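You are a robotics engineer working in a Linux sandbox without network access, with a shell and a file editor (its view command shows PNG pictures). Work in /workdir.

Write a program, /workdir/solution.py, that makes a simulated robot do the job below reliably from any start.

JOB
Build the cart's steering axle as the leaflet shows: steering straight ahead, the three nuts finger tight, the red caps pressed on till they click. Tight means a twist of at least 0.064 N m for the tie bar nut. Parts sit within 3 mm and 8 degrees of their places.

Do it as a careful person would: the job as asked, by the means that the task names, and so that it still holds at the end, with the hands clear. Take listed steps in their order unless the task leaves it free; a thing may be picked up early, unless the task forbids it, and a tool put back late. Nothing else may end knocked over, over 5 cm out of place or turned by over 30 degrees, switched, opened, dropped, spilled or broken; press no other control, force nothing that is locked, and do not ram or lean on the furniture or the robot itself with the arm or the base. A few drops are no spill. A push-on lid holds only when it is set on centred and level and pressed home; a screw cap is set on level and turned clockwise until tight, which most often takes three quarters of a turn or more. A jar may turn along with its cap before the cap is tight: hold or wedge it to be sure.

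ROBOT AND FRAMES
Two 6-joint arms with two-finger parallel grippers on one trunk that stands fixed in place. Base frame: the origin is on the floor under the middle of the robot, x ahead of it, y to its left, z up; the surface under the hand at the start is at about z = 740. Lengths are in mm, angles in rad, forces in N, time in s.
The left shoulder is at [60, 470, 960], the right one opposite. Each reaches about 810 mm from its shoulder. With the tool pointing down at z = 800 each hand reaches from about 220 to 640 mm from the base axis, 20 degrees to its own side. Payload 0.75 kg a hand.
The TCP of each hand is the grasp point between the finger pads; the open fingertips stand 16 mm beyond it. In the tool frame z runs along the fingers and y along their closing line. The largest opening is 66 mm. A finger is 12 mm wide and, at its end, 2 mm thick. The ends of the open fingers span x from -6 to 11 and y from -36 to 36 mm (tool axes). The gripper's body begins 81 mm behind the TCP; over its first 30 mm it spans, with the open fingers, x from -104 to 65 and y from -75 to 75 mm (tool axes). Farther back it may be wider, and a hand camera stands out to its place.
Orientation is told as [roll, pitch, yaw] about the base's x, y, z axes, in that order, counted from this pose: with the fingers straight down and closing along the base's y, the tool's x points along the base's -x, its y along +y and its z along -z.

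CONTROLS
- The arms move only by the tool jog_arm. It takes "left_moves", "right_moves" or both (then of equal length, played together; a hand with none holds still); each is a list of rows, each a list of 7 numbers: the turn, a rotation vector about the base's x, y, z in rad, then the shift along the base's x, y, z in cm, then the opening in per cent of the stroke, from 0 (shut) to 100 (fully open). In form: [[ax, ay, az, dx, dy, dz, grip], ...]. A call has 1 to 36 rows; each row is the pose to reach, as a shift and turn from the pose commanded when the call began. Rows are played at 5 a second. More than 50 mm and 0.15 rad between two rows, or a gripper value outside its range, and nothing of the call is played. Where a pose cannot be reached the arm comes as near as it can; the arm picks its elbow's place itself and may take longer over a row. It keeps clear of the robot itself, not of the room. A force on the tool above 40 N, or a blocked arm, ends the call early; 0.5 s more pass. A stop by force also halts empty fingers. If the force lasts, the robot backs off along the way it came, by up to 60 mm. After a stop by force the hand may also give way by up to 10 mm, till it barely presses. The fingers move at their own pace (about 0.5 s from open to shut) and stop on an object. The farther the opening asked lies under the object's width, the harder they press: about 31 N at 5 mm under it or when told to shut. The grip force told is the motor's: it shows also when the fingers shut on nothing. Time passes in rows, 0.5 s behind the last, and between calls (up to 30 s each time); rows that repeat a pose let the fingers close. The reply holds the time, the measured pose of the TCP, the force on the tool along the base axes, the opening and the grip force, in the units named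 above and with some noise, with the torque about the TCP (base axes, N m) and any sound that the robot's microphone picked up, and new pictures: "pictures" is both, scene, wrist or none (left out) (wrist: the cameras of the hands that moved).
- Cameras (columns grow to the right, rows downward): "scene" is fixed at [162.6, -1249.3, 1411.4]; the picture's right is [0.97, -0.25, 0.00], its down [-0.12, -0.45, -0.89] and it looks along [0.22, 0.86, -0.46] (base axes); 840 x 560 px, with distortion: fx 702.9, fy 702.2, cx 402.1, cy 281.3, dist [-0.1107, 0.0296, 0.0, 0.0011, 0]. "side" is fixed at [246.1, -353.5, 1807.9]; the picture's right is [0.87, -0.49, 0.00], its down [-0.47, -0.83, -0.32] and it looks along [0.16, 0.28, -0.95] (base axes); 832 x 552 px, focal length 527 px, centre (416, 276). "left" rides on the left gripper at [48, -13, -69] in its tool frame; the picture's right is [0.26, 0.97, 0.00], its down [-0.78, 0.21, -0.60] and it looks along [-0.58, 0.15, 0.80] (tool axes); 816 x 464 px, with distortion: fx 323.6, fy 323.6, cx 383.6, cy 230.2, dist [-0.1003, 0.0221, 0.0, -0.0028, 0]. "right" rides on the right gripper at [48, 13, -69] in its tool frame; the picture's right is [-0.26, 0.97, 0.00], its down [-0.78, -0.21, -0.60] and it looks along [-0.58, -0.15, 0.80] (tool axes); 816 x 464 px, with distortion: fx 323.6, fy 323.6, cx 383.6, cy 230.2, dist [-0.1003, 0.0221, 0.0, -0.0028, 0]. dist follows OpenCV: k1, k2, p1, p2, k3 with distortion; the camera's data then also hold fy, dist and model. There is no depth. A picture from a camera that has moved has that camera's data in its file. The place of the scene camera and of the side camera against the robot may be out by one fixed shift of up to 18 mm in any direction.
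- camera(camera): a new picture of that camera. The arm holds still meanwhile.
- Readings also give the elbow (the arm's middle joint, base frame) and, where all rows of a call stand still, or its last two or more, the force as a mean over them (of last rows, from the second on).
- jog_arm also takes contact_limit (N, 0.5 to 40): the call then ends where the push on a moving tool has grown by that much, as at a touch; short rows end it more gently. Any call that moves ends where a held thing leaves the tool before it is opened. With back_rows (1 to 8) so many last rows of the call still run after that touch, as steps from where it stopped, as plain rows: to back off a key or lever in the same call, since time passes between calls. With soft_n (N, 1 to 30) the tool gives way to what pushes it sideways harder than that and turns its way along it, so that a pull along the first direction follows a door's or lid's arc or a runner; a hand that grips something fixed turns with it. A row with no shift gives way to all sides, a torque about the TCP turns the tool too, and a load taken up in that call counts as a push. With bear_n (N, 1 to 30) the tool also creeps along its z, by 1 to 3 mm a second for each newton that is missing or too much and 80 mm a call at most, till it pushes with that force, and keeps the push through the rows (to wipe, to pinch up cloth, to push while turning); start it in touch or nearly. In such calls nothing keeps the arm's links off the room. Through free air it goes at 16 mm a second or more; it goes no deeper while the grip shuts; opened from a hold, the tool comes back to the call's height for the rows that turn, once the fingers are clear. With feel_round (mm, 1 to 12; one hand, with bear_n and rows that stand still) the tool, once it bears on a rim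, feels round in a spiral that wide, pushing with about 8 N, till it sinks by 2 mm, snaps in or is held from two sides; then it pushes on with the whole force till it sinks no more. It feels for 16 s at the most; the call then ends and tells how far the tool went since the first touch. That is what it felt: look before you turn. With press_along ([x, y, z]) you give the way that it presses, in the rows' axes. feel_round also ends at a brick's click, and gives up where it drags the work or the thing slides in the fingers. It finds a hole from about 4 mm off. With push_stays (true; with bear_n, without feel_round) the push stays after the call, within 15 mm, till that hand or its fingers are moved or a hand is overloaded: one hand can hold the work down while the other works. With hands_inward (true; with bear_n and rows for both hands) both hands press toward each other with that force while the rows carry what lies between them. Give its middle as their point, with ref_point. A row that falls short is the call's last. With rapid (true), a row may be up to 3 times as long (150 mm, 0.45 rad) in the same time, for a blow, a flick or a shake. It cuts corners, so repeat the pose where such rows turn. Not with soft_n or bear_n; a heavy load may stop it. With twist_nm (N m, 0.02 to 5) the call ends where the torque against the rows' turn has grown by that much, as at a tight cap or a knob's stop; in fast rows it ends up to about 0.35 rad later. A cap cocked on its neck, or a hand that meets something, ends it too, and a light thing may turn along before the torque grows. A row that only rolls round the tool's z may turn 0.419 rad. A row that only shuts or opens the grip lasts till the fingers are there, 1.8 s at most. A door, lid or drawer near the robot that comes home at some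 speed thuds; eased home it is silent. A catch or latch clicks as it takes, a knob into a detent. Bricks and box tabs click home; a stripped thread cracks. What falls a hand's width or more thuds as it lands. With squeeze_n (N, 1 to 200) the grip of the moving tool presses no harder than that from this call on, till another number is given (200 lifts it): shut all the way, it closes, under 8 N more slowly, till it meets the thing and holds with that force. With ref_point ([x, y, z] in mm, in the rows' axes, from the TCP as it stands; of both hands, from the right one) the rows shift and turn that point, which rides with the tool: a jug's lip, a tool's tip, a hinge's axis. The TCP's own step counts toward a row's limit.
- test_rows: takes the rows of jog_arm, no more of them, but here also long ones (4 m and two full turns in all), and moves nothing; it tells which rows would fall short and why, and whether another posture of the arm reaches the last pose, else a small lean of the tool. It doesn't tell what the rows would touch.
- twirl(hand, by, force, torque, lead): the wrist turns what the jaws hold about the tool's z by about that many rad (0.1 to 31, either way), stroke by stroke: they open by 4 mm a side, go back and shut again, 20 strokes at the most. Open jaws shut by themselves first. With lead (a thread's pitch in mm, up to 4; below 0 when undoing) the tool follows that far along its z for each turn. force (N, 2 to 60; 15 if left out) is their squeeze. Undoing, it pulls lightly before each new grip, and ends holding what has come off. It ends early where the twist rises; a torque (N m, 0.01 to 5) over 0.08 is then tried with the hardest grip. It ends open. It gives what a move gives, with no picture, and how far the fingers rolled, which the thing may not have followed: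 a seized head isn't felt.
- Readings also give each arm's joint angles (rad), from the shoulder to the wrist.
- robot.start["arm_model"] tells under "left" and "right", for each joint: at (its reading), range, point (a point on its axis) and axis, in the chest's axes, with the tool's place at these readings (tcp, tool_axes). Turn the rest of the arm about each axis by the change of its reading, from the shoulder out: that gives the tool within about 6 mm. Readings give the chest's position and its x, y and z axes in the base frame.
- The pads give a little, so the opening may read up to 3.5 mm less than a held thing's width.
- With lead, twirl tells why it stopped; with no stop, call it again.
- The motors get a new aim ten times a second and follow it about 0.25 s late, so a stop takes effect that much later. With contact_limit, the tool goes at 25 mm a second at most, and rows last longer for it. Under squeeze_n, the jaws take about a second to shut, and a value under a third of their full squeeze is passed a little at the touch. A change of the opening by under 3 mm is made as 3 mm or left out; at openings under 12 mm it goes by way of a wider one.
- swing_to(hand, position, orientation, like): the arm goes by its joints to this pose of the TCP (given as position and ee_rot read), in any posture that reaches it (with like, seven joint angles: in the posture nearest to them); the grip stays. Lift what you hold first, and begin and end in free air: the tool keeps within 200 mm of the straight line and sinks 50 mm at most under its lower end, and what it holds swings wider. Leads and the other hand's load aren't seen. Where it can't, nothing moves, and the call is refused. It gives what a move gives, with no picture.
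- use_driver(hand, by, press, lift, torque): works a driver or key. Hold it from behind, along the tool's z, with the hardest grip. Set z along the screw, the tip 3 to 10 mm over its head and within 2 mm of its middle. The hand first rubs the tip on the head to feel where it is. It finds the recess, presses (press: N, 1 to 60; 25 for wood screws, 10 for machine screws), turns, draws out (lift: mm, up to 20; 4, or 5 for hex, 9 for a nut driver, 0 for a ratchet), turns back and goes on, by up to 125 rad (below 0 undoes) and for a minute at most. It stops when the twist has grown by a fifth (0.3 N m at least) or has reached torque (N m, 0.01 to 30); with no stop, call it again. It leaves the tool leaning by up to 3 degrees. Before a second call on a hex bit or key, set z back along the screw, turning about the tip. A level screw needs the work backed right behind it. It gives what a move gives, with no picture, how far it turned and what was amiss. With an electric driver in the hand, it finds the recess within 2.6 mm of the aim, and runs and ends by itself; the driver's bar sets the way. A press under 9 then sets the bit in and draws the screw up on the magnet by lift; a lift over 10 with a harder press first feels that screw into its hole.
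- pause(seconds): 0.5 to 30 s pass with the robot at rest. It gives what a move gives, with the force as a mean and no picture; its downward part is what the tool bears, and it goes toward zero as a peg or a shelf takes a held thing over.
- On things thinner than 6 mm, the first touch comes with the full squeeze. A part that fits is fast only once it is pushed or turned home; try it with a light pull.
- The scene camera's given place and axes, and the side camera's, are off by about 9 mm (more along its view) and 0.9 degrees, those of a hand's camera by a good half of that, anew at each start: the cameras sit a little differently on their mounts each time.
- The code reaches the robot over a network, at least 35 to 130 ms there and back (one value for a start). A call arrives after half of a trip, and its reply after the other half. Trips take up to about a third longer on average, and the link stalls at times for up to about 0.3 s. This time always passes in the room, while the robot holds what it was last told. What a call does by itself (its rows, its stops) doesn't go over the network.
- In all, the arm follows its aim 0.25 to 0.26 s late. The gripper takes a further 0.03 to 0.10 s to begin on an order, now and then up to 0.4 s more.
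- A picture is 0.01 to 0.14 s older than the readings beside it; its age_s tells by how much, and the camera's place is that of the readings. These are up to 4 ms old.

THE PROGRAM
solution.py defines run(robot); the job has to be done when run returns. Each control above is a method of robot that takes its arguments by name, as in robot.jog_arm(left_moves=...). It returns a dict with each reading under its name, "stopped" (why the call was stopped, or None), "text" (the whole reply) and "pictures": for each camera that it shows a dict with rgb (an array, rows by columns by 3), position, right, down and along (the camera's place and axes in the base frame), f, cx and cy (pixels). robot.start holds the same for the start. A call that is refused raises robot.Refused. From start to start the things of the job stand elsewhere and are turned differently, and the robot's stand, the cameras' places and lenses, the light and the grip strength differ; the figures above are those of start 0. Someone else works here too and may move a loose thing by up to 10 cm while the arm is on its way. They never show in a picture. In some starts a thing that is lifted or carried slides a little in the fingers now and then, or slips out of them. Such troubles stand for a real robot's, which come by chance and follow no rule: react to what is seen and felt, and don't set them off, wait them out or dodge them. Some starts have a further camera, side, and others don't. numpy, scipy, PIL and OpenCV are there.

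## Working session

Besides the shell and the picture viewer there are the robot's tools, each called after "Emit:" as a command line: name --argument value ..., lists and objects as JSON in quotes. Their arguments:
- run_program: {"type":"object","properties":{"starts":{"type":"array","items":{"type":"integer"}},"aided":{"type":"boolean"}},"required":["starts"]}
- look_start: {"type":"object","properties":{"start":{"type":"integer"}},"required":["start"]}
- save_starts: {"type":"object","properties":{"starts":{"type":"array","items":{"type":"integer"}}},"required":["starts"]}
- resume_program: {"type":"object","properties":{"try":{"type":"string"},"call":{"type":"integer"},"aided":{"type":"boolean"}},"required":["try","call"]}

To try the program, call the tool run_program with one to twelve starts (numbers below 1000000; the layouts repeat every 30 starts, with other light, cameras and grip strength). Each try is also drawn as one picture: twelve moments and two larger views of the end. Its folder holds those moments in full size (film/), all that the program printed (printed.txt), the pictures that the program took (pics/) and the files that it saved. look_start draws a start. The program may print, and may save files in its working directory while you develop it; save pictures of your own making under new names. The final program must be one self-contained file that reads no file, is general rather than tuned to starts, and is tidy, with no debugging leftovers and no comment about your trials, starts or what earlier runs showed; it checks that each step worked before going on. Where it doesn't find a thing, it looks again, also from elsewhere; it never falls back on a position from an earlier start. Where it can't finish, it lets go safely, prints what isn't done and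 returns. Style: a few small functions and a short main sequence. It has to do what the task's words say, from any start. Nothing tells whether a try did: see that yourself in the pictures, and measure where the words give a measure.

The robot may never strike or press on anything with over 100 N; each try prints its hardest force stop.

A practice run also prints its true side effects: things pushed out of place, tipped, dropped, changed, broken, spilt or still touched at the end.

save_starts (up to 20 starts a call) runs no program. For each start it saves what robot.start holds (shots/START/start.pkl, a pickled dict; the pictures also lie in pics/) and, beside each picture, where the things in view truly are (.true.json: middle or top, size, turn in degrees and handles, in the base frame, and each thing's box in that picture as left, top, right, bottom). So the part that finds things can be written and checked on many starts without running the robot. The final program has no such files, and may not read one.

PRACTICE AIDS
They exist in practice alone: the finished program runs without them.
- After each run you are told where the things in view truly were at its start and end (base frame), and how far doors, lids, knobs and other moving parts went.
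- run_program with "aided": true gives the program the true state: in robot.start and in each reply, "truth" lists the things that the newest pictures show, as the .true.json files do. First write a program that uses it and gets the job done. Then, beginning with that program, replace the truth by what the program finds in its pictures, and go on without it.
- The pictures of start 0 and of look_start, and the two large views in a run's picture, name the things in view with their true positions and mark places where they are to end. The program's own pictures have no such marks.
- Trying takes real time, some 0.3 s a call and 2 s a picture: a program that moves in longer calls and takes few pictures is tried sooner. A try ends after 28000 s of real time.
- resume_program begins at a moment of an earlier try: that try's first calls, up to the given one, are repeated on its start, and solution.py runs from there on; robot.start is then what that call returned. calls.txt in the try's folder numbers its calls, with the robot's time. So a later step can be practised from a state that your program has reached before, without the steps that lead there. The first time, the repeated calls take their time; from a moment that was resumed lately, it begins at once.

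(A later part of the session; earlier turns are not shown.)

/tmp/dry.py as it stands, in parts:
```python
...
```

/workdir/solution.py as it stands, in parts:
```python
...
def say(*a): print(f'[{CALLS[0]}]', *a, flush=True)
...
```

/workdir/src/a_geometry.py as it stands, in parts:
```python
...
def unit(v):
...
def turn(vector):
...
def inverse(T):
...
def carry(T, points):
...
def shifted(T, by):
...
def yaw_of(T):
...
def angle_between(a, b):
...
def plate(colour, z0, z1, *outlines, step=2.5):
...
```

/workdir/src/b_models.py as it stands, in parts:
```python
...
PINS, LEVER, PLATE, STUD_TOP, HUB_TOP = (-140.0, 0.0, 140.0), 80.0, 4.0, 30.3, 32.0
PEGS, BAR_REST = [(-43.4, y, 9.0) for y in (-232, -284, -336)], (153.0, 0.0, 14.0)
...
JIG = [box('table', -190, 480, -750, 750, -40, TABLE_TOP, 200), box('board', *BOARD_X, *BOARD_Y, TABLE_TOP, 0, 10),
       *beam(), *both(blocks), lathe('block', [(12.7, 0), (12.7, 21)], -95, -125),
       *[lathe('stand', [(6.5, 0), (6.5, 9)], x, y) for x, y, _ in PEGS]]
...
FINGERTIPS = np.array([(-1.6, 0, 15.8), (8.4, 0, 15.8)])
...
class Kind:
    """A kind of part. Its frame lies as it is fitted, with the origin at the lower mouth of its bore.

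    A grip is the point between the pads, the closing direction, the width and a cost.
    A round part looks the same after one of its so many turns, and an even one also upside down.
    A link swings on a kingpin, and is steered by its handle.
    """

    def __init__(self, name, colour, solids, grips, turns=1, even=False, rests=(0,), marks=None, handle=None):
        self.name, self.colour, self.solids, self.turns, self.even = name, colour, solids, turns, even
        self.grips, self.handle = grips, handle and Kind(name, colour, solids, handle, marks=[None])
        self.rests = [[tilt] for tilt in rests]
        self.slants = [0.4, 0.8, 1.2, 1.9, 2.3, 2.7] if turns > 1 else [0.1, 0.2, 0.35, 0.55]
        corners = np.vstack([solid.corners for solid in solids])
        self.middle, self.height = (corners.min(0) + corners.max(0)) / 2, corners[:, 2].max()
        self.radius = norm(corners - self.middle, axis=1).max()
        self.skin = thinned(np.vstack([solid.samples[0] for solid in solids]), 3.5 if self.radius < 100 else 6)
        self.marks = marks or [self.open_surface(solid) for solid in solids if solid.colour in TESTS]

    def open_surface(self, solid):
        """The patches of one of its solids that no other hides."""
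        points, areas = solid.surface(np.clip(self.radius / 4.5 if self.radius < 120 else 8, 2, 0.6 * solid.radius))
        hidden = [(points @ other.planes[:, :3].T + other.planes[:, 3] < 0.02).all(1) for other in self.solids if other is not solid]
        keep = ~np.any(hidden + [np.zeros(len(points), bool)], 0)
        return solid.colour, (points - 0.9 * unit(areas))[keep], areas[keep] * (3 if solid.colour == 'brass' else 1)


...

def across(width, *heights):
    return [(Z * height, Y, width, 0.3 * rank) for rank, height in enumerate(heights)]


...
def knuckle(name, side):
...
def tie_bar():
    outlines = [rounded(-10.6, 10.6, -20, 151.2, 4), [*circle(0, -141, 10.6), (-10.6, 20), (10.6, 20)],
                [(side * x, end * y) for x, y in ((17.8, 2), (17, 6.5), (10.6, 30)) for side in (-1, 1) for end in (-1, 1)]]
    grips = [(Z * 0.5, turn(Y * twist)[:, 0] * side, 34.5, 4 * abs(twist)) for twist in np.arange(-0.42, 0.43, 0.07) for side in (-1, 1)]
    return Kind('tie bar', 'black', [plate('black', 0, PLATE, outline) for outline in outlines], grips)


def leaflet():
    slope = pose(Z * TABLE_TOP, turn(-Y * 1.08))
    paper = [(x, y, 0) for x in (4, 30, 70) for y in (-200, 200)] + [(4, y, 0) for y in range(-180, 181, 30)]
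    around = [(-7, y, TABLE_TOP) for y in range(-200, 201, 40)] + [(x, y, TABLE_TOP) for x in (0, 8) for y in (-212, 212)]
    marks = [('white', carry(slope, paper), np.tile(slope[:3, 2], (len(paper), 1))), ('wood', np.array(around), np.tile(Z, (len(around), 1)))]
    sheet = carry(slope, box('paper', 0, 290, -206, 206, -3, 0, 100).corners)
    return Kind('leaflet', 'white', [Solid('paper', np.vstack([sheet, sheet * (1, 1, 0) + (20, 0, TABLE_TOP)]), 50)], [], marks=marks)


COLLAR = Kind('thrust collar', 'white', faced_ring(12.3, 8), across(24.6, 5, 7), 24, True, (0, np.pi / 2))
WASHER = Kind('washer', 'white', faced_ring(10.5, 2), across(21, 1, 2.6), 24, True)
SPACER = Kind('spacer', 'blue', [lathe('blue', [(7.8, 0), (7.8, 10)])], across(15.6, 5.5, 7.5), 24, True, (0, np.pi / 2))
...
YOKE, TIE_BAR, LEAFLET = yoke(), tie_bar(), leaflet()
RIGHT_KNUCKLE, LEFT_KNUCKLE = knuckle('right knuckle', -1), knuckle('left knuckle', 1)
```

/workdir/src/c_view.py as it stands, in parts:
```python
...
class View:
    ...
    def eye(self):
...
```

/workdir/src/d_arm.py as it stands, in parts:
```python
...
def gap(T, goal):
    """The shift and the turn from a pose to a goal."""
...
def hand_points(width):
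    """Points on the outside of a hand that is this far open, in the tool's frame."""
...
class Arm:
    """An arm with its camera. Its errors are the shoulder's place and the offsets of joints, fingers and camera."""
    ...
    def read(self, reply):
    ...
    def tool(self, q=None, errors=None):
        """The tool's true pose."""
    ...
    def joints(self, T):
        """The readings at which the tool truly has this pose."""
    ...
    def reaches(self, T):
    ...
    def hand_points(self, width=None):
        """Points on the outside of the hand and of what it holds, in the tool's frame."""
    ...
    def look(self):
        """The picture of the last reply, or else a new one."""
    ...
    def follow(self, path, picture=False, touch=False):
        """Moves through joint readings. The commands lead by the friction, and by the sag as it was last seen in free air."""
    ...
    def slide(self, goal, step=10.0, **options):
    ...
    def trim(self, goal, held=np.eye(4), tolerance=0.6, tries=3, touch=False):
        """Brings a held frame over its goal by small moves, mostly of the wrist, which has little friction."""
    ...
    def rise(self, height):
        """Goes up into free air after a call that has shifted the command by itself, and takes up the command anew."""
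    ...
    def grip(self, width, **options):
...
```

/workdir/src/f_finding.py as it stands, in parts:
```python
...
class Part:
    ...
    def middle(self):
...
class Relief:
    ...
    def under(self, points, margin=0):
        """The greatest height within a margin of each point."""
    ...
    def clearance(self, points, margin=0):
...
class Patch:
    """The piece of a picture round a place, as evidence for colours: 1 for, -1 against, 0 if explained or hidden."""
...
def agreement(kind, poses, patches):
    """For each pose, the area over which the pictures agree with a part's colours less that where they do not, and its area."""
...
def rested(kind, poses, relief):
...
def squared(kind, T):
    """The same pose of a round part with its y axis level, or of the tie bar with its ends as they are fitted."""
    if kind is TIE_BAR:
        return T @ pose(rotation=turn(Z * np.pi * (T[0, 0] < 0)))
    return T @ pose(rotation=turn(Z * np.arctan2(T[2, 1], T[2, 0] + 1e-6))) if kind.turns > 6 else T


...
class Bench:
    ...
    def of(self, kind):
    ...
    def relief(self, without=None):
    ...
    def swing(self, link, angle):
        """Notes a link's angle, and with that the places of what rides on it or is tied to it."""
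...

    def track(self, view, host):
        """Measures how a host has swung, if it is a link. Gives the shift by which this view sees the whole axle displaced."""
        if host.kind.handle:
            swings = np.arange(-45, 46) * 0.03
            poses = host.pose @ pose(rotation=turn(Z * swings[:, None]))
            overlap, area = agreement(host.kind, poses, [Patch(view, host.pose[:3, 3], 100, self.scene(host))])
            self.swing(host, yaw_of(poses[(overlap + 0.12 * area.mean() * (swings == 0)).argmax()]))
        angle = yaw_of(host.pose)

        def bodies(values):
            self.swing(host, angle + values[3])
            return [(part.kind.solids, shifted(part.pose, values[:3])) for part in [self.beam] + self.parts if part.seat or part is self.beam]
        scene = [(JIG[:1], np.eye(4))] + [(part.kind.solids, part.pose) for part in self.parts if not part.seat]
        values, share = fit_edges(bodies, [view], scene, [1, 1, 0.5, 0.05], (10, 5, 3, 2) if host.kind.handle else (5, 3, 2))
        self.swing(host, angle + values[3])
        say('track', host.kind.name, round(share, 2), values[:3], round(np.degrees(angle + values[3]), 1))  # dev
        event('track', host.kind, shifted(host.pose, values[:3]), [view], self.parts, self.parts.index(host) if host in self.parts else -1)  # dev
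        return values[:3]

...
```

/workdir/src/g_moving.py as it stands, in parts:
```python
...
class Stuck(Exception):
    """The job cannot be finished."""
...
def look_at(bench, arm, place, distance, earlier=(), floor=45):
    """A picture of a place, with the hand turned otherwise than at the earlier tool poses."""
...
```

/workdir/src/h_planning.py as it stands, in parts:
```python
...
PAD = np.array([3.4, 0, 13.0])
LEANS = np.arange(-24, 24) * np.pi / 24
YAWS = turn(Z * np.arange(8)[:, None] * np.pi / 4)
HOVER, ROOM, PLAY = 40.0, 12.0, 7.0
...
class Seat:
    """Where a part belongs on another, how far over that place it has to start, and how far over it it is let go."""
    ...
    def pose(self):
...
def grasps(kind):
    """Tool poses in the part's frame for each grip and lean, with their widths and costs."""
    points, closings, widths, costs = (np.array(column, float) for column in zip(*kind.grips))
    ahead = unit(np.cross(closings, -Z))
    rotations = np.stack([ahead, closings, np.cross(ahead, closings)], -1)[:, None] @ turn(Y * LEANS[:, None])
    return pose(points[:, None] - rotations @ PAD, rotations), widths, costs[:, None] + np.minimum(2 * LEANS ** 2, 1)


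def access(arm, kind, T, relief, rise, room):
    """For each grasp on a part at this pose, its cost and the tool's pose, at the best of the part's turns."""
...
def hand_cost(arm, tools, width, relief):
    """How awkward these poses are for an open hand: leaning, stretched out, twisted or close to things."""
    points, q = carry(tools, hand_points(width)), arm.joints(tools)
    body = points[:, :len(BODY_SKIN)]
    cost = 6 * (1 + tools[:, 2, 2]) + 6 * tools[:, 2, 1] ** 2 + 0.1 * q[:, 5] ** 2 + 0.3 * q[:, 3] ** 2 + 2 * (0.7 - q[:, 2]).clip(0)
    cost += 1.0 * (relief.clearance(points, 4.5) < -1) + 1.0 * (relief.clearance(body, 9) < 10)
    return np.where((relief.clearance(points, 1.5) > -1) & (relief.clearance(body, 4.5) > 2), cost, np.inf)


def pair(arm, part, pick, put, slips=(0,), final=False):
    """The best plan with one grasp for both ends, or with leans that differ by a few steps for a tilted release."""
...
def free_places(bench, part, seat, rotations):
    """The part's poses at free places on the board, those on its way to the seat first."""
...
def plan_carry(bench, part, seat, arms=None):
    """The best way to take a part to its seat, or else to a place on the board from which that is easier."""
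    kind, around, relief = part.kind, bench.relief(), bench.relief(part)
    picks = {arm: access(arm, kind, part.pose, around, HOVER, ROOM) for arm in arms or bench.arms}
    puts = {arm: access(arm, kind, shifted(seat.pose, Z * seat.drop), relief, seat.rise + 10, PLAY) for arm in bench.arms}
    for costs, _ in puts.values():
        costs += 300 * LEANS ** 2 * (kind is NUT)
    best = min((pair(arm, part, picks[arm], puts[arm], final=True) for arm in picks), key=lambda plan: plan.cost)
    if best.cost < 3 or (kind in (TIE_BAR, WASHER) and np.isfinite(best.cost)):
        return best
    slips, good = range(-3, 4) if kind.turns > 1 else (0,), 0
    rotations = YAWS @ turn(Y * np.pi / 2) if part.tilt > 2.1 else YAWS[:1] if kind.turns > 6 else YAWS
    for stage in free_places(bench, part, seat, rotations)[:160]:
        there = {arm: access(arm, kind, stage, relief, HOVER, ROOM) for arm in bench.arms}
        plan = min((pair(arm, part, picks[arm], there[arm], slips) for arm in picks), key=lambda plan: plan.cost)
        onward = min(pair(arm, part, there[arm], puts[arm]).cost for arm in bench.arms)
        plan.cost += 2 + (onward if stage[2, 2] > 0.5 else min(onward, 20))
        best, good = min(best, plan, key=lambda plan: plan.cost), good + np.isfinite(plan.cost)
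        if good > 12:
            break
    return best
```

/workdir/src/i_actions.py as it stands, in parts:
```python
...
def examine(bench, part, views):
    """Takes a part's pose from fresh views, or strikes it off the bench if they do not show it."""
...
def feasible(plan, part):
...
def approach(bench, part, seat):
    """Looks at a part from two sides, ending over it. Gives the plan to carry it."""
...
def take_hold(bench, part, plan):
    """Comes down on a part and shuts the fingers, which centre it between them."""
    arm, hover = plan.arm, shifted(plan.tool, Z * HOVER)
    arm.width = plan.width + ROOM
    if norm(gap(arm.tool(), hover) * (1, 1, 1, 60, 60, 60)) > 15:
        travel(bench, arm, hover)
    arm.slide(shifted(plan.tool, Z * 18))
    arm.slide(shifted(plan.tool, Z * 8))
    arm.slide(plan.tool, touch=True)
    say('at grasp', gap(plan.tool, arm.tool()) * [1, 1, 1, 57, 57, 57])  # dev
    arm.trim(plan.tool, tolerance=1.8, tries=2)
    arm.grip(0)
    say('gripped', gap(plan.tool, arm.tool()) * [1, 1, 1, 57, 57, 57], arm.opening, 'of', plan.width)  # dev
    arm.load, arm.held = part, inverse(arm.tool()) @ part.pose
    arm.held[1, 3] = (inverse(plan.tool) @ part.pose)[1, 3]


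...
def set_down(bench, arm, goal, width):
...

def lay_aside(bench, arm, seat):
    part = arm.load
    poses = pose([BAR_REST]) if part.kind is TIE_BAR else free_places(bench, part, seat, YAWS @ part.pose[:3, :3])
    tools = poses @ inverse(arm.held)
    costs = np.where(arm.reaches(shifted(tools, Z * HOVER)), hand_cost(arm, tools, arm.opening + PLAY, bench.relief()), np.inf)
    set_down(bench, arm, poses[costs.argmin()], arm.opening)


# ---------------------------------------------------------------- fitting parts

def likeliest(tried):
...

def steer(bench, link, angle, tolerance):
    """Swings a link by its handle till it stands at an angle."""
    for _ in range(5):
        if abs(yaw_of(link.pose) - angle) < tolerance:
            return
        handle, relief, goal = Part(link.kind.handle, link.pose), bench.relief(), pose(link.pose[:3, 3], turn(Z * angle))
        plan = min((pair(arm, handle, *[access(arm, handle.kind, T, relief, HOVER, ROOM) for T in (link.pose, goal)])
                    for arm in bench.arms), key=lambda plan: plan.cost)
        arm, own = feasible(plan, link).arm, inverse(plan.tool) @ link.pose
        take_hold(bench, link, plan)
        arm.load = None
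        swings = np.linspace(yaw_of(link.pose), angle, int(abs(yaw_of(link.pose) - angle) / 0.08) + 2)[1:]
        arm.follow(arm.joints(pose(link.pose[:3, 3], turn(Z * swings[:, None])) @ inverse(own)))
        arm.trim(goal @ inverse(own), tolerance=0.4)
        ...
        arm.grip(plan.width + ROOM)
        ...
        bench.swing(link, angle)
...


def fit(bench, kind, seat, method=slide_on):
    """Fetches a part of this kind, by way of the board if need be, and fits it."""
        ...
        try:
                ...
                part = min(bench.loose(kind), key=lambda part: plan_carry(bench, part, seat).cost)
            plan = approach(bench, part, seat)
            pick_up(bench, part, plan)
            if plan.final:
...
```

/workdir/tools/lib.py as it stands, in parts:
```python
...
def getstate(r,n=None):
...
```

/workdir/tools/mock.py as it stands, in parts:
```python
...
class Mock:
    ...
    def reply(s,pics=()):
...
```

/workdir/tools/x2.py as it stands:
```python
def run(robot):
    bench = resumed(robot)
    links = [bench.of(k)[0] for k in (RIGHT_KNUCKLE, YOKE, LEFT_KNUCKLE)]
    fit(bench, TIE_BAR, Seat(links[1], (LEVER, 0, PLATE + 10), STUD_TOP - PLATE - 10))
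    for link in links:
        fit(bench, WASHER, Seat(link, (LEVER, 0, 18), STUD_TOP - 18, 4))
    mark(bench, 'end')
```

View /workdir/v/a.png

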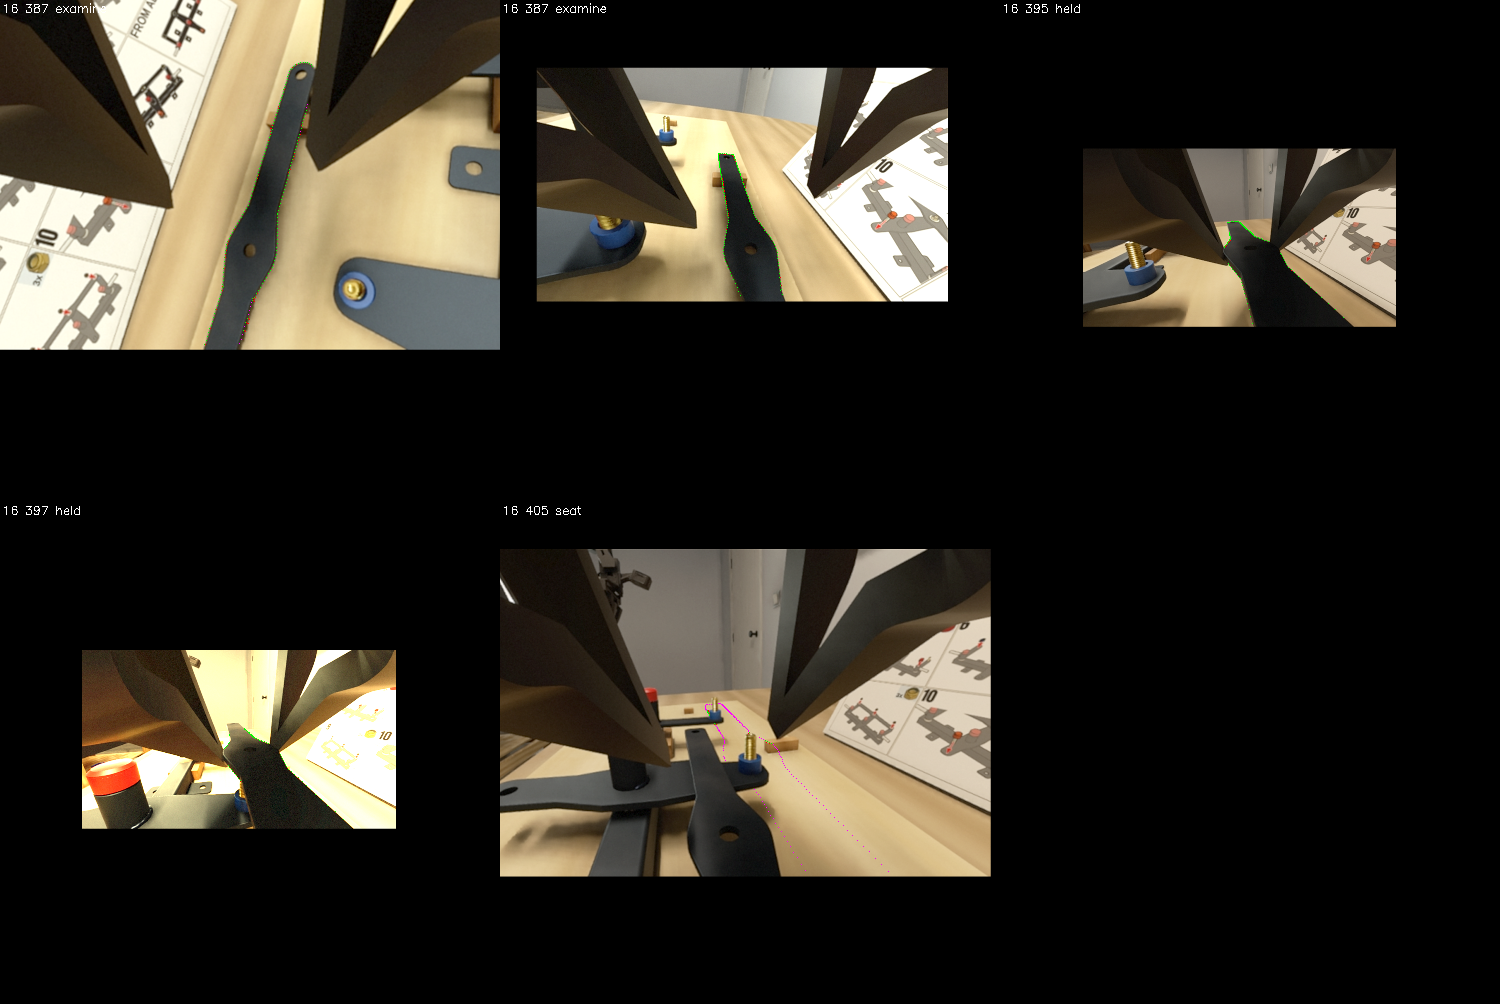

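```bash
cd /workdir
python3 - <<'E'
p='src/f_finding.py';s=open(p).read()
a=s.index("    def track(self, view, host):");b=s.index("        angle = yaw_of(host.pose)\n")
s=s[:a]+'''    def track(self, view, host, sweep=0.15):
        """Measures how a host has swung, if it is a link. Gives the shift by which this view sees the whole axle displaced."""
        if host.kind.handle:
            swings = np.arange(-round(sweep / 0.03), round(sweep / 0.03) + 1) * 0.03
            poses = host.pose @ pose(rotation=turn(Z * swings[:, None]))
            others = [(JIG, np.eye(4))] + [(part.kind.solids, part.pose) for part in self.parts if part is not host]
            overlap, area = agreement(host.kind, poses, [Patch(view, host.pose[:3, 3], 100, others)])
            self.swing(host, yaw_of(poses[(overlap + 0.12 * area.mean() * (swings == 0)).argmax()]))
'''+s[b:]
open(p,'w').write(s)

p='src/h_planning.py';s=open(p).read()
s=s.replace('''    """How awkward these poses are for an open hand: leaning, stretched out, twisted or close to things."""''','''    """How awkward these poses are for an open hand: leaning, stretched out, twisted, close to things or with a flat view."""''')
s=s.replace('''    cost += 1.0 * (relief.clearance(points, 4.5)''','''    cost += 0.5 * (unit(PAD - arm.mount[:3, 3]) @ tools[:, 2, :3].T).clip(None, -0.2) ** -2 - 0.5
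    cost += 1.0 * (relief.clearance(points, 4.5)''')
s=s.replace("    if best.cost < 3 or (kind in (TIE_BAR, WASHER) and np.isfinite(best.cost)):","    if best.cost < 3.5 or kind is TIE_BAR:")
s=s.replace('''        there = {arm: access(arm, kind, stage, relief, HOVER, ROOM) for arm in bench.arms}
        plan = min((pair(arm, part, picks[arm], there[arm], slips) for arm in picks), key=lambda plan: plan.cost)
''','''        there = {arm: access(arm, kind, stage, relief, HOVER, ROOM) for arm in bench.arms}
        over = {arm: access(arm, kind, shifted(stage, Z * seat.drop), relief, HOVER, ROOM) if seat.drop else there[arm] for arm in picks}
        plan = min((pair(arm, part, picks[arm], over[arm], slips) for arm in picks), key=lambda plan: plan.cost)
''')
open(p,'w').write(s)

p='src/i_actions.py';s=open(p).read()
s=s.replace('''    arm.trim(plan.tool, tolerance=1.8, tries=2)
''','''    arm.trim(plan.tool, tolerance=1.8, tries=2)
    if part.kind is WASHER and part.pose[2, 3] - bench.relief(part).under(part.middle + 9 * X) < 3:
        arm.slide(shifted(plan.tool, -3 * Z), touch=True)
''')
a=s.index("def lay_aside(");b=s.index("# ---------------------------------------------------------------- fitting")
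s=s[:a]+'''def lay_aside(bench, arm, seat):
    part = arm.load
    poses = pose([BAR_REST]) if part.kind is TIE_BAR else free_places(bench, part, seat, YAWS @ part.pose[:3, :3])
    tools = shifted(poses, Z * 8) @ inverse(arm.held)
    costs = hand_cost(arm, tools, arm.opening + PLAY, bench.relief()).clip(0, 100)
    costs += 1000 * ~(arm.reaches(shifted(tools, -8 * Z)) & arm.reaches(shifted(tools, Z * HOVER)))
    set_down(bench, arm, poses[costs.argmin()], arm.opening)


'''+s[b:]
open(p,'w').write(s)
E
cat > /tmp/p2.py <<'E'
exec(open('/workdir/tools/lib.py').read())
B=getstate('015',385);links=[B.of(k)[0] for k in (RIGHT_KNUCKLE,YOKE,LEFT_KNUCKLE)]
def show(part,seat):
    t=time.time();p=plan_carry(B,part,seat);a=p.arm
    print(part.kind.name,part.middle.round(),a.hand,round(p.cost,1),p.final,p.goal[:3,3].round(),'tilt',[round(np.degrees(angle_between(T[:3,2],-Z))) for T in (p.tool,p.release)],a.joints(p.tool),a.joints(p.release),round(time.time()-t,1));return p
for dx,dy in ((0,0),(50,0),(0,50),(0,-50),(-50,50)):
    print(dx,dy)
    for a in B.arms: a.errors[:2]-=(dx,dy)
    show(B.of(TIE_BAR)[0],Seat(links[1],(LEVER,0,14),16.3))
    for l in links:
        w=B.of(WASHER)[0];T=w.pose;s=Seat(l,(LEVER,0,18),12.3,4);p=show(w,s)
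        if not p.final: w.pose=rested(WASHER,p.goal,B.relief(w));show(w,s);w.pose=T
    for a in B.arms: a.errors[:2]+=(dx,dy)
E
python3 /tmp/p2.py
```

```text
0 0
tie bar [153.   0.  16.] right 7.3 True [80. -1. 47.] tilt [27, 27] [ 0.62  1.29  0.57  0.26  0.85 -1.02] [ 0.7   0.99  1.05  0.25  0.66 -0.97] 0.1
washer [ -43. -232.    8.] right 0.3 True [  80. -140.   55.] tilt [8, 8] [0.5  0.72 1.66 0.04 0.9  0.09] [ 0.55  1.09  0.75  0.01  1.44 -0.13] 0.1
washer [ -43. -232.    8.] right 1.4 True [80. -1. 55.] tilt [15, 15] [0.36 0.71 1.72 0.37 0.85 1.02] [ 0.78  1.12  0.72 -0.11  1.09 -2.47] 0.1
washer [ -43. -232.    8.] right 3.4 False [-100.   80.    4.] tilt [0, 0] [0.5  0.66 1.78 0.04 0.72 0.09] [1.06 1.22 0.67 0.04 1.26 0.11] 2.8
washer [-100.   80.    1.] left 1.0 True [ 80. 140.  55.] tilt [7, 8] [-1.    0.93  1.27 -0.06  0.82  0.03] [-0.68  1.1   0.74 -0.07  1.18  0.09] 0.1
50 0
tie bar [153.   0.  16.] right inf True [80. -1. 47.] tilt [156, 156] [ 0.55  1.84  0.38  2.79  2.56 -2.35] [ 0.6   1.84  0.38  2.76  2.54 -2.41] 0.1
washer [ -43. -232.    8.] right 0.5 True [  80. -140.   55.] tilt [0, 0] [0.44 0.75 1.59 0.04 0.81 0.03] [0.49 1.17 0.58 0.04 1.39 0.06] 0.1
washer [ -43. -232.    8.] right 2.2 True [80. -1. 55.] tilt [22, 22] [0.27 0.86 1.45 0.44 1.07 0.92] [ 0.74  1.2   0.6  -0.18  1.02 -2.48] 0.1
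washer [ -43. -232.    8.] right 32.1 True [ 80. 140.  55.] tilt [52, 52] [ 0.12  1.11  1.19  0.74  1.53 -2.42] [ 0.84  1.34  0.52 -0.12  0.38  0.27] 2.3
0 50
tie bar [153.   0.  16.] right 14.8 True [80. -1. 47.] tilt [40, 40] [ 0.61  1.38  0.48  0.6   0.76 -1.27] [ 0.69  1.06  1.01  0.72  0.55 -1.38] 0.1
washer [ -43. -232.    8.] right 0.3 True [  80. -140.   55.] tilt [0, 0] [ 0.61  0.72  1.66  0.04  0.77 -0.06] [ 0.62  1.1   0.74  0.04  1.32 -0.07] 0.1
washer [ -43. -232.    8.] right 2.2 True [80. -1. 55.] tilt [22, 22] [0.41 0.79 1.59 0.5  0.96 1.  ] [ 0.83  1.16  0.68 -0.11  0.95 -2.67] 0.1
washer [ -43. -232.    8.] right 3.1 False [-100.  -40.    4.] tilt [8, 8] [ 0.62  0.78  1.54  0.02  0.96 -0.04] [ 1.01  1.08  0.95  0.    1.24 -0.19] 2.8
washer [-100.  -40.    1.] left 0.8 True [ 80. 140.  55.] tilt [0, 0] [-1.07  1.25  0.62 -0.06  1.28  0.22] [-0.61  1.08  0.76 -0.06  1.3  -0.11] 0.1
0 -50
tie bar [153.   0.  16.] right 2.8 True [80. -1. 47.] tilt [17, 17] [0.55 1.29 0.54 0.21 1.08 2.13] [0.62 0.97 1.05 0.21 0.87 2.17] 0.1
washer [ -43. -232.    8.] right 0.3 True [  80. -140.   55.] tilt [8, 8] [ 0.39  0.67  1.76  0.02  0.85 -0.01] [0.46 0.99 0.94 0.04 1.35 0.03] 0.1
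washer [ -43. -232.    8.] right 0.7 True [80. -1. 55.] tilt [7, 8] [ 0.37  0.56  1.98  0.08  0.48 -0.07] [ 0.67  1.08  0.77  0.06  1.17 -0.03] 0.1
washer [ -43. -232.    8.] right 4.2 True [ 80. 140.  55.] tilt [37, 37] [0.04 0.8  1.73 0.73 1.06 0.72] [ 0.96  1.23  0.64 -0.53  0.85 -2.05] 2.9
-50 50
tie bar [153.   0.  16.] left 5.5 True [80. -1. 47.] tilt [24, 24] [-0.69  1.31  0.52 -0.31  0.97 -2.14] [-0.78  1.02  0.98 -0.31  0.78 -2.19] 0.1
washer [ -43. -232.    8.] right 0.3 True [  80. -140.   55.] tilt [8, 8] [0.7  0.7  1.71 0.03 0.87 0.03] [ 0.68  1.05  0.84  0.03  1.39 -0.01] 0.1
washer [ -43. -232.    8.] right 1.4 True [80. -1. 55.] tilt [15, 15] [0.53 0.66 1.82 0.42 0.77 1.14] [ 0.91  1.15  0.67 -0.13  1.14 -2.34] 0.1
washer [ -43. -232.    8.] right 2.9 False [-100.  -40.    4.] tilt [8, 8] [0.7  0.7  1.71 0.03 0.87 0.03] [ 1.09  1.    1.11  0.01  1.16 -0.11] 2.9
washer [-100.  -40.    1.] left 0.6 True [ 80. 140.  55.] tilt [0, 0] [-1.15  1.15  0.82 -0.06  1.17  0.15] [-0.67  0.93  1.06 -0.06  1.16  0.1 ] 0.1
```

```bash
cd /workdir && python3 - <<'E'
p='src/h_planning.py';s=open(p).read()
s=s.replace('''    return pose(points[:, None] - rotations @ PAD, rotations), widths, costs[:, None] + np.minimum(2 * LEANS ** 2, 1)
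''','''    low = 3 * (LEANS / 0.25).clip(-1, 1)
    corners = np.c_[PAD[0] - low, 0 * low, FINGERTIPS[0, 2] + (5 - abs(low)) * np.tan(abs(LEANS).clip(0, 1))]
    pads = np.where(points[:, None, 2:] > 0, PAD, corners)
    return pose(points[:, None] - (rotations @ pads[..., None])[..., 0], rotations), widths, costs[:, None] + np.minimum(2 * LEANS ** 2, 1)
''')
s=s.replace('''"""Tool poses in the part's frame for each grip and lean, with their widths and costs."""''','''"""Tool poses in the part's frame for each grip and lean, with their widths and costs.

    A grip at no height is taken with the fingertips' lowest corners on the ground.
    """''')
open(p,'w').write(s)

p='src/b_models.py';s=open(p).read()
s=s.replace("across(21, 1, 2.6), 24, True)","across(20.5, 1, 0), 24, True)")
a=s.index("    grips = [(Z * 0.5");b=s.index("def leaflet")
s=s[:a]+'''    grips, ends = edge_grips(0, 34.5) + [(0 * Z, side * X, 34.5, 1) for side in (-1, 1)], edge_grips(-128, 21) + edge_grips(128, 21)
    return Kind('tie bar', 'black', [plate('black', 0, PLATE, outline) for outline in outlines], grips, handle=ends)


'''+s[b:]
s=s.replace('''def across(width''','''def edge_grips(y, width):
    """Grips across the tie bar, which holds even if the closing line slants."""
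    return [((0, y, 0.5), turn(Y * slant)[:, 0] * side, width, 4 * abs(slant)) for slant in np.arange(-6, 7) * 0.07 for side in (-1, 1)]


def across(width''')
open(p,'w').write(s)

p='src/i_actions.py';s=open(p).read()
s=s.replace("    if part.kind is WASHER and part.pose[2, 3] - bench.relief(part).under(part.middle + 9 * X) < 3:\n",
 "    if bench.relief(part).clearance(carry(plan.tool, hand_points(arm.width))) < 0.5:\n")
a=s.index("def steer(");b=s.index("def fit(")
s=s[:a]+'''def plan_haul(bench, part, goal):
    handle, relief = Part(part.kind.handle, part.pose), bench.relief()
    return min((pair(arm, handle, *[access(arm, handle.kind, T, relief, HOVER, ROOM) for T in (part.pose, goal)])
                for arm in bench.arms), key=lambda plan: plan.cost)


def haul(bench, part, path):
    """Takes a part by its handle and moves it along a path without lifting it. Gives a view of it."""
    plan = feasible(plan_haul(bench, part, path[-1]), part)
    arm, own = plan.arm, inverse(part.pose) @ plan.tool
    take_hold(bench, part, plan)
    arm.load = None
    arm.follow(arm.joints(path @ own))
    arm.trim(path[-1] @ own, tolerance=0.4)
    say('hauled', arm.hand, gap(path[-1] @ own, arm.tool()) * [1, 1, 1, 57, 57, 57], arm.opening, arm.reply[arm.hand + '_force'])  # dev
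    arm.grip(plan.width + ROOM)
    arm.slide(shifted(arm.tool(), Z * HOVER), picture=True)
    return arm.look()


def steer(bench, link, angle, tolerance):
    """Swings a link till it stands at an angle."""
    for _ in range(5):
        if abs(yaw_of(link.pose) - angle) < tolerance:
            return
        swings = np.linspace(yaw_of(link.pose), angle, int(abs(yaw_of(link.pose) - angle) / 0.08) + 2)[1:]
        view = haul(bench, link, pose(link.pose[:3, 3], turn(Z * swings[:, None])))
        bench.swing(link, angle)
        bench.track(view, link)
    raise Stuck(f'the {link.kind.name} cannot be steered')


def draw_near(bench, bar, seat):
    """Draws the tie bar along its rests, if it lies too far off for a good grip."""
    goals = [pose(np.add(BAR_REST, (-10, 38 * arm.side, 0))) for arm in bench.arms]
    costs = [plan_carry(bench, Part(TIE_BAR, goal), seat, spare=bar).cost + plan_haul(bench, bar, goal).cost / 4 for goal in goals]
    if min(costs) + 1 < plan_carry(bench, bar, seat).cost:
        haul(bench, bar, goals[np.argmin(costs)][None])
        bar.pose = goals[np.argmin(costs)]


'''+s[b:]
open(p,'w').write(s)
E
grep -n "kind.handle" src/*.py
```

```text
src/f_finding.py:282:            if part is link or (tied and link.kind.handle and part.kind.handle):
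src/f_finding.py:289:        if host.kind.handle:
src/f_finding.py:301:        values, share = fit_edges(bodies, [view], scene, [1, 1, 0.5, 0.05], (10, 5, 3, 2) if host.kind.handle else (5, 3, 2))
src/i_actions.py:195:    shift, scene = bench.track(view, part if part.kind.handle else seat.host), bench.scene(part)
src/i_actions.py:239:    handle, relief = Part(part.kind.handle, part.pose), bench.relief()
```

```bash
cd /workdir && python3 - <<'E'
p='src/f_finding.py';s=open(p).read()
s=s.replace("(tied and link.kind.handle and part.kind.handle)","(tied and link.kind in LINKS and part.kind in LINKS)").replace("if host.kind.handle:","if host.kind in LINKS:").replace("if host.kind.handle else","if host.kind in LINKS else")
open(p,'w').write(s)
p='src/b_models.py';s=open(p).read()
s=s.replace("knuckle('left knuckle', 1)\n","knuckle('left knuckle', 1)\nLINKS = (RIGHT_KNUCKLE, YOKE, LEFT_KNUCKLE)\n")
s=s.replace("    A link swings on a kingpin, and is steered by its handle.\n","    A handle is a set of grips by which the part is moved without being lifted.\n")
open(p,'w').write(s)
p='src/i_actions.py';s=open(p).read()
s=s.replace("part if part.kind.handle else","part if part.kind in LINKS else")
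a=s.index("def draw_near(");b=s.index("def fit(")
s=s[:a]+'''def draw_near(bench, bar, seat):
    """Draws the tie bar along its rests, if that makes for a much better grip."""
    def cost(T):
        lying, bar.pose = bar.pose, T
        carrying, bar.pose = plan_carry(bench, bar, seat).cost, lying
        return carrying + (0 if T is lying else 2 + plan_haul(bench, bar, T).cost / 4)
    goal = min([bar.pose] + [pose(np.add(BAR_REST, (-10, 38 * arm.side, 0))) for arm in bench.arms], key=cost)
    if goal is not bar.pose:
        arm = plan_haul(bench, bar, goal).arm
        examine(bench, bar, [look_at(bench, arm, carry(bar.pose, Y * 70 * arm.side), 230)])
        haul(bench, bar, goal[None])
        bar.pose = goal


'''+s[b:]
s=s.replace('''            plan = approach(bench, part, seat)
''','''            if kind is TIE_BAR:
                draw_near(bench, part, seat)
            plan = approach(bench, part, seat)
''')
open(p,'w').write(s)
E
python3 - <<'E'
s=open('/tmp/p2.py').read()
s=s.replace("    for l in links:","""    bar=B.of(TIE_BAR)[0];T=bar.pose
    for side in(-1,1):
        g=pose(np.add(BAR_REST,(-10,38*side,0)));h=plan_haul(B,bar,g);print('   haul',h.arm.hand,round(h.cost,1),h.tool[:3,3].round(),end=' ');bar.pose=g;show(bar,Seat(links[1],(LEVER,0,14),16.3));bar.pose=T
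    for l in links[2:]:""")
open('/tmp/p2.py','w').write(s)
E
python3 /tmp/p2.py
```

```text
0 0
tie bar [153.   0.  16.] right 7.3 True [80. -1. 47.] tilt [27, 27] [ 0.62  1.29  0.57  0.26  0.85 -1.02] [ 0.7   0.99  1.05  0.25  0.66 -0.97] 0.1
   haul right 1.5 [ 152. -126.   28.] tie bar [143. -38.  16.] right 3.8 True [80. -1. 47.] tilt [17, 17] [0.57 1.28 0.56 0.21 1.06 2.16] [0.69 1.09 0.82 0.18 0.97 2.28] 0.1
   haul left 3.2 [152. 137.  25.] tie bar [143.  38.  16.] right inf True [80. -1. 47.] tilt [156, 156] [ 0.63  1.85  0.38  2.74  2.54 -2.47] [ 0.64  1.86  0.38  2.73  2.55 -2.48] 0.1
washer [ -43. -232.    8.] right 3.4 False [-100.   80.    4.] tilt [0, 0] [0.5  0.66 1.78 0.04 0.72 0.09] [1.06 1.22 0.67 0.04 1.26 0.11] 1.4
washer [-100.   80.    1.] left 1.0 True [ 80. 140.  55.] tilt [7, 8] [-1.    0.93  1.26 -0.06  0.82  0.03] [-0.68  1.1   0.72 -0.07  1.19  0.09] 0.1
50 0
tie bar [153.   0.  16.] right inf True [80. -1. 47.] tilt [156, 156] [ 0.55  1.84  0.38  2.79  2.56 -2.35] [ 0.6   1.84  0.38  2.76  2.54 -2.41] 0.1
   haul right 3.2 [ 151. -136.   25.] tie bar [143. -38.  16.] right 9.7 True [80. -1. 47.] tilt [30, 30] [ 0.53  1.3   0.56  0.27  0.81 -1.13] [ 0.65  1.1   0.85  0.21  0.7  -1.  ] 0.1
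   haul right 6.9 [ 148. -133.   26.] tie bar [143.  38.  16.] right inf True [80. -1. 47.] tilt [156, 156] [ 0.59  1.83  0.38  2.77  2.54 -2.4 ] [ 0.6   1.84  0.38  2.76  2.54 -2.41] 0.1
washer [ -43. -232.    8.] right 4.6 False [-100.   80.    4.] tilt [7, 8] [0.44 0.69 1.71 0.05 0.62 0.02] [0.98 1.21 0.69 0.05 1.12 0.03] 1.2
washer [-100.   80.    1.] left 1.9 True [ 80. 140.  55.] tilt [15, 15] [-1.01  1.21  0.73  0.18  1.34  0.99] [-0.67  1.16  0.63  0.06  1.11  2.68] 0.1
0 50
tie bar [153.   0.  16.] right 14.8 True [80. -1. 47.] tilt [40, 40] [ 0.61  1.38  0.48  0.6   0.76 -1.27] [ 0.69  1.06  1.01  0.72  0.55 -1.38] 0.1
   haul right 2.1 [ 152. -134.   26.] tie bar [143. -38.  16.] right 7.0 True [80. -1. 47.] tilt [25, 25] [ 0.69  1.3   0.53  0.02  0.88 -0.82] [ 0.82  1.15  0.73 -0.05  0.85 -0.66] 0.1
   haul left 2.0 [152. 135.  26.] tie bar [143.  38.  16.] left 7.0 True [80. -1. 47.] tilt [25, 25] [-0.69  1.28  0.58 -0.03  0.85  0.9 ] [-0.82  1.14  0.76  0.04  0.83  0.73] 0.1
washer [ -43. -232.    8.] right 3.1 False [-100.  -40.    4.] tilt [8, 8] [ 0.62  0.78  1.54  0.02  0.96 -0.04] [ 1.01  1.08  0.95  0.    1.24 -0.19] 3.0
washer [-100.  -40.    1.] left 0.8 True [ 80. 140.  55.] tilt [0, 0] [-1.07  1.25  0.62 -0.06  1.28  0.22] [-0.61  1.08  0.76 -0.06  1.3  -0.11] 0.1
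0 -50
tie bar [153.   0.  16.] right 2.8 True [80. -1. 47.] tilt [17, 17] [0.55 1.29 0.54 0.21 1.08 2.13] [0.62 0.97 1.05 0.21 0.87 2.17] 0.1
   haul right 0.7 [ 152. -124.   27.] tie bar [143. -38.  16.] right 1.7 True [80. -1. 47.] tilt [8, 8] [ 0.54  1.29  0.5   0.12  1.23 -0.97] [ 0.65  1.08  0.8   0.11  1.14 -0.85] 0.1
   haul left 4.9 [151. 138.  24.] tie bar [143.  38.  16.] right 5.4 True [80. -1. 47.] tilt [24, 24] [0.57 1.3  0.55 0.34 0.99 2.08] [0.58 0.94 1.14 0.41 0.77 1.99] 0.1
washer [ -43. -232.    8.] right 4.0 False [-100.  120.    4.] tilt [0, 0] [ 0.38  0.61  1.87  0.04  0.67 -0.03] [1.05 1.18 0.75 0.04 1.22 0.1 ] 1.0
washer [-100.  120.    1.] left 1.7 True [ 80. 140.  55.] tilt [15, 15] [-1.08  1.19  0.76  0.12  1.39  0.68] [-0.79  1.14  0.66  0.09  1.12  2.54] 0.1
-50 50
tie bar [153.   0.  16.] left 5.5 True [80. -1. 47.] tilt [24, 24] [-0.69  1.31  0.52 -0.31  0.97 -2.14] [-0.78  1.02  0.98 -0.31  0.78 -2.19] 0.1
   haul right 0.9 [ 152. -124.   27.] tie bar [143. -38.  16.] right 2.4 True [80. -1. 47.] tilt [16, 16] [0.68 1.28 0.54 0.22 1.11 2.27] [0.8  1.12 0.74 0.19 1.05 2.4 ] 0.1
   haul left 0.8 [153. 125.  27.] tie bar [143.  38.  16.] left 2.3 True [80. -1. 47.] tilt [16, 16] [-0.67  1.26  0.58 -0.23  1.09 -2.19] [-0.8   1.12  0.76 -0.21  1.03 -2.32] 0.1
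washer [ -43. -232.    8.] right 2.9 False [-100.  -40.    4.] tilt [8, 8] [0.7  0.7  1.71 0.03 0.87 0.03] [ 1.09  1.    1.11  0.01  1.16 -0.11] 1.3
washer [-100.  -40.    1.] left 0.6 True [ 80. 140.  55.] tilt [0, 0] [-1.15  1.15  0.82 -0.06  1.17  0.15] [-0.67  0.93  1.06 -0.06  1.16  0.1 ] 0.1
```

```bash
cd /workdir && sed -i 's/    for _ in range(12):\n        aside/X/' src/i_actions.py && python3 tools/build.py 700 tools/x2.py runs/015_start0/state_0385.pkl && time python3 tools/dry.py 2>&1 | grep -v track | tail -40
```

```text
resume at 385
[385] MARK tie bar
[390] at grasp [ 0. -0. -0. -0.  0. -0.]
[391] gripped [-0. -0. -0. -0.  0. -0.] 0.0 of 21.0
[392] hauled right [-0. -0.  0. -0.  0. -0.] 0.0 [0.7, -0.2, -0.4]
[397] plan right 3.8 True [80.   -0.81 46.7 ] tilt 17
[400] at grasp [0. 0. 0. 0. 0. 0.]
[401] gripped [-0. -0. -0. -0.  0.  0.] 0.0 of 34.5
[405] lined up [0. 0.] [ 0.   0.  19.8  0.  -0.  -0. ]
[406] threading [-0.   0.   8.3 -0.   0.  -0. ] rise 16.3 [0.7, -0.2, -0.4]
[407] down 0 [-0.   0.  -2.5 -0.   0.   0. ] [0.7, -0.2, -0.4]
[410] seat tie bar -0.71 0.08 [-0.03 -0.03  0.18]
[410] MARK washer
[412] plan right 0.3 True [  80.   -140.81   54.7 ] tilt 8
[415] at grasp [ 0.    0.   -0.   -0.   -0.   -0.03]
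[416] gripped [ 0.    0.   -0.   -0.   -0.   -0.03] 0.0 of 20.5
[420] lined up [0. 0.] [ 0.05 -0.09 15.8  -0.02 -0.01 -0.  ]
[421] threading [ 0.05 -0.09  4.3  -0.02 -0.02 -0.01] rise 12.3 [0.7, -0.2, -0.4]
[424] seat washer -0.88 0.09 [-0.07  0.   -1.58]
[424] MARK washer
[426] plan right 1.2 True [80.   -0.81 54.7 ] tilt 15
[429] at grasp [-0.  0. -0. -0.  0.  0.]
[430] gripped [-0.  0. -0. -0.  0.  0.] 0.0 of 20.5
[435] lined up [0. 0.] [ 0.   0.  15.8  0.   0.  -0. ]
[436] threading [-0.  -0.   4.3  0.   0.   0. ] rise 12.3 [0.7, -0.2, -0.4]
[439] seat washer -0.85 0.0 [0. 0. 0.]
[439] MARK washer
[441] plan right 3.4 False [-100.    80.     3.9] tilt 0
[444] at grasp [-0.  0.  0.  0.  0. -0.]
[445] gripped [-0.  0.  0.  0.  0. -0.] 0.0 of 20.5
[449] set down [-0.  0. -1. -0.  0.  0.]
[455] plan left 1.0 True [ 80.   139.19  54.7 ] tilt 8
[458] at grasp [ 0. -0.  0. -0. -0. -0.]
[460] gripped [ 0. -0. -3. -0. -0. -0.] 0.0 of 20.5
[464] lined up [0. 0.] [ 0.   0.  15.8 -0.  -0.   0. ]
[465] threading [0.  0.  4.3 0.  0.  0. ] rise 12.3 [-0.8, -0.1, -0.3]
[468] seat washer -0.66 0.0 [0. 0. 0.]
[468] MARK end
real s 9 cpu s 15
real	0m10.652s
user	0m14.744s
sys	0m0.500s
```

Emit:
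resume_program --try "015_start0" --call 385

```text
start 0: the program ran to its end; ended at 915 s after 112 calls; force stops 0; side effects: none; picture: runs/017_start0/film.png
truly, at the start (base frame, mm): left steering knuckle middle [553.0, 240.0, 768.0], turned 54.0 degrees; right steering knuckle middle [601.0, -301.0, 768.0], turned 23.0 degrees; steering yoke middle [551.0, -456.0, 768.0], turned 80.0 degrees; steering tie bar middle [581.0, -50.0, 768.0], turned -90.0 degrees; thrust collar middle [397.0, 170.0, 756.0], turned 20.0 degrees; link spacer middle [361.0, 127.0, 757.0], turned -2.0 degrees; tie bar washer middle [385.0, -282.0, 762.0], turned -90.0 degrees; thrust collar middle [304.0, 253.0, 756.0], turned 137.0 degrees; link spacer middle [392.0, 262.0, 757.0], turned 93.0 degrees; tie bar washer middle [385.0, -334.0, 762.0], turned -90.0 degrees; thrust collar middle [315.0, 322.0, 756.0], turned -114.0 degrees; link spacer middle [433.0, 384.0, 748.0], turned 178.0 degrees; tie bar washer middle [385.0, -386.0, 762.0], turned -90.0 degrees; drawbar pin middle [286.0, -177.0, 762.0], turned -132.0 degrees; tie bar nut middle [410.0, -542.0, 744.0], turned 70.0 degrees; kingpin cap middle [527.0, 36.0, 759.0], turned -104.0 degrees
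truly, at the end (base frame, mm): left steering knuckle middle [466.0, 119.0, 800.0], turned -88.0 degrees; right steering knuckle middle [467.0, -217.0, 800.0], turned -89.0 degrees; steering yoke middle [426.0, -50.0, 801.0], turned -88.0 degrees; steering tie bar middle [509.0, -48.0, 801.0], turned -90.0 degrees; link spacer middle [508.0, -47.0, 794.0], turned -21.0 degrees; tie bar washer middle [508.0, 93.0, 804.0], turned -24.0 degrees; link spacer middle [508.0, -189.0, 794.0], turned 23.0 degrees; tie bar washer middle [508.0, -189.0, 804.0], turned -64.0 degrees; thrust collar middle [428.0, -190.0, 781.0], turned -171.0 degrees; link spacer middle [508.0, 93.0, 794.0], turned 167.0 degrees; tie bar washer middle [508.0, -47.0, 804.0], turned 82.0 degrees; drawbar pin middle [286.0, -177.0, 762.0], turned -132.0 degrees; tie bar nut middle [410.0, -542.0, 744.0], turned 70.0 degrees; kingpin cap middle [428.0, -190.0, 825.0], turned -143.0 degrees; tie bar nut middle [434.0, -372.0, 756.0], turned 114.0 degrees; kingpin cap middle [428.0, 90.0, 825.0], turned 135.0 degrees
0.01]
[431] threading [1.27 2.37 6.42 0.13 0.   0.12] rise 12.3 [-1.8, -1.0, 1.5]
[434] track right knuckle 0.54 [-0.28  0.52 -0.24] 2.6
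[434] seat washer 0.71 0.0 [0. 0. 0.]
[434] MARK washer
[436] examine washer 0.88 [ -43.11 -335.91    8.18] moved [-0.18  0.18 -0.74] tilt 0
[436] plan right 1.3 True [79.92  3.63 54.7 ] tilt 15
[439] at grasp [ 0.53 -0.37 -1.65  0.12 -0.14 -0.14]
[441] gripped [ 0.18 -0.17 -0.94 -0.17 -0.01 -0.09] 18.6 of 20.5
[442] in hand 0.76 18.6 [-0.8  -0.11  0.02] [-0.01  0.43 -0.01]
[445] in hand 0.0 18.6 [-0. -0.  0.] [-0.  0.  0.]
[445] track yoke 0.49 [0.32 0.22 0.14] 1.7
[449] lined up [0. 0.] [ 0.22 -0.38 14.31  0.01  0.25 -0.03]
[450] threading [ 1.57  2.28  9.31  0.47 -0.71  0.06] rise 12.3 [-1.5, -0.9, 4.6]
[452] in hand 0.0 18.6 [ 0.  0. -0.] [-0.  0.  0.]
[452] track yoke 0.46 [0.44 0.1  0.1 ] 2.2
[456] lined up [-0.25 -0.25] [-0.34 -0.1  14.6  -0.07  0.11 -0.11]
[457] threading [ 0.99 -0.06  8.8  -0.33 -0.33  0.02] rise 12.3 [-4.0, -3.4, 5.4]
[459] in hand 0.0 18.6 [ 0. -0.  0.] [ 0. -0. -0.]
[459] track yoke 0.49 [0.42 0.17 0.09] 2.8
[461] lined up [-1.  0.] [-1.07  0.27 14.83  0.45  0.33  0.14]
[462] threading [-0.39 -1.22  3.75 -0.32  0.41 -0.48] rise 12.3 [-4.0, -4.6, 1.5]
[465] track yoke 0.49 [ 0.23  0.22 -0.1 ] 3.5
[465] seat washer -0.64 0.0 [0. 0. 0.]
[465] MARK washer
[467] examine washer 0.89 [ -42.66 -232.28    9.55] moved [0.18 0.17 1.21] tilt 0
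[467] plan right 3.3 False [-100.    40.     3.9] tilt 7
[470] at grasp [ 0.78  1.09  0.09  0.07 -0.31 -0.03]
[471] gripped [ 0.54  1.25 -0.33  0.37 -0.16  0.15] 18.5 of 20.5
[472] in hand 0.68 18.5 [ 0.29  0.   -0.22] [-0.01 -0.41 -0.01]
[475] set down [ 2.82  2.38  3.41  0.87 -0.46  0.06]
[478] examine washer 0.64 [-95.39  43.46   0.89] moved [ 0.98 -0.02 -5.12] tilt 0
[481] examine washer 0.35 [-95.49  44.2    0.83] moved [-0.1   0.74 -0.05] tilt 0
[481] plan left 1.0 True [ 79.85 144.83  54.7 ] tilt 7
[484] at grasp [ 1.    0.32  0.82 -0.22  0.09 -0.19]
[486] gripped [-0.48 -4.07  0.86 -0.63 -0.39 -0.23] 18.5 of 20.5
[487] in hand 0.6 18.5 [-2.08  0.   -0.09] [ 0.   -0.03  0.  ]
[489] in hand 0.41 18.5 [ 0.42  0.04 -0.15] [-0.03 -0.37  0.04]
[489] track left knuckle 0.56 [-0.2  -0.1  -0.23] 1.5
[493] lined up [0. 0.] [ 0.04  0.84 13.85  0.03 -0.07  0.07]
[494] threading [ 0.11  0.37  4.8  -0.1   0.06 -0.01] rise 12.3 [0.2, 0.4, 1.0]
[497] track left knuckle 0.5 [0.01 0.63 0.14] 1.9
[497] seat washer 0.4 0.3 [-0.03 -0.03 -0.63]
[497] MARK end
real s 296 cpu s 16
```

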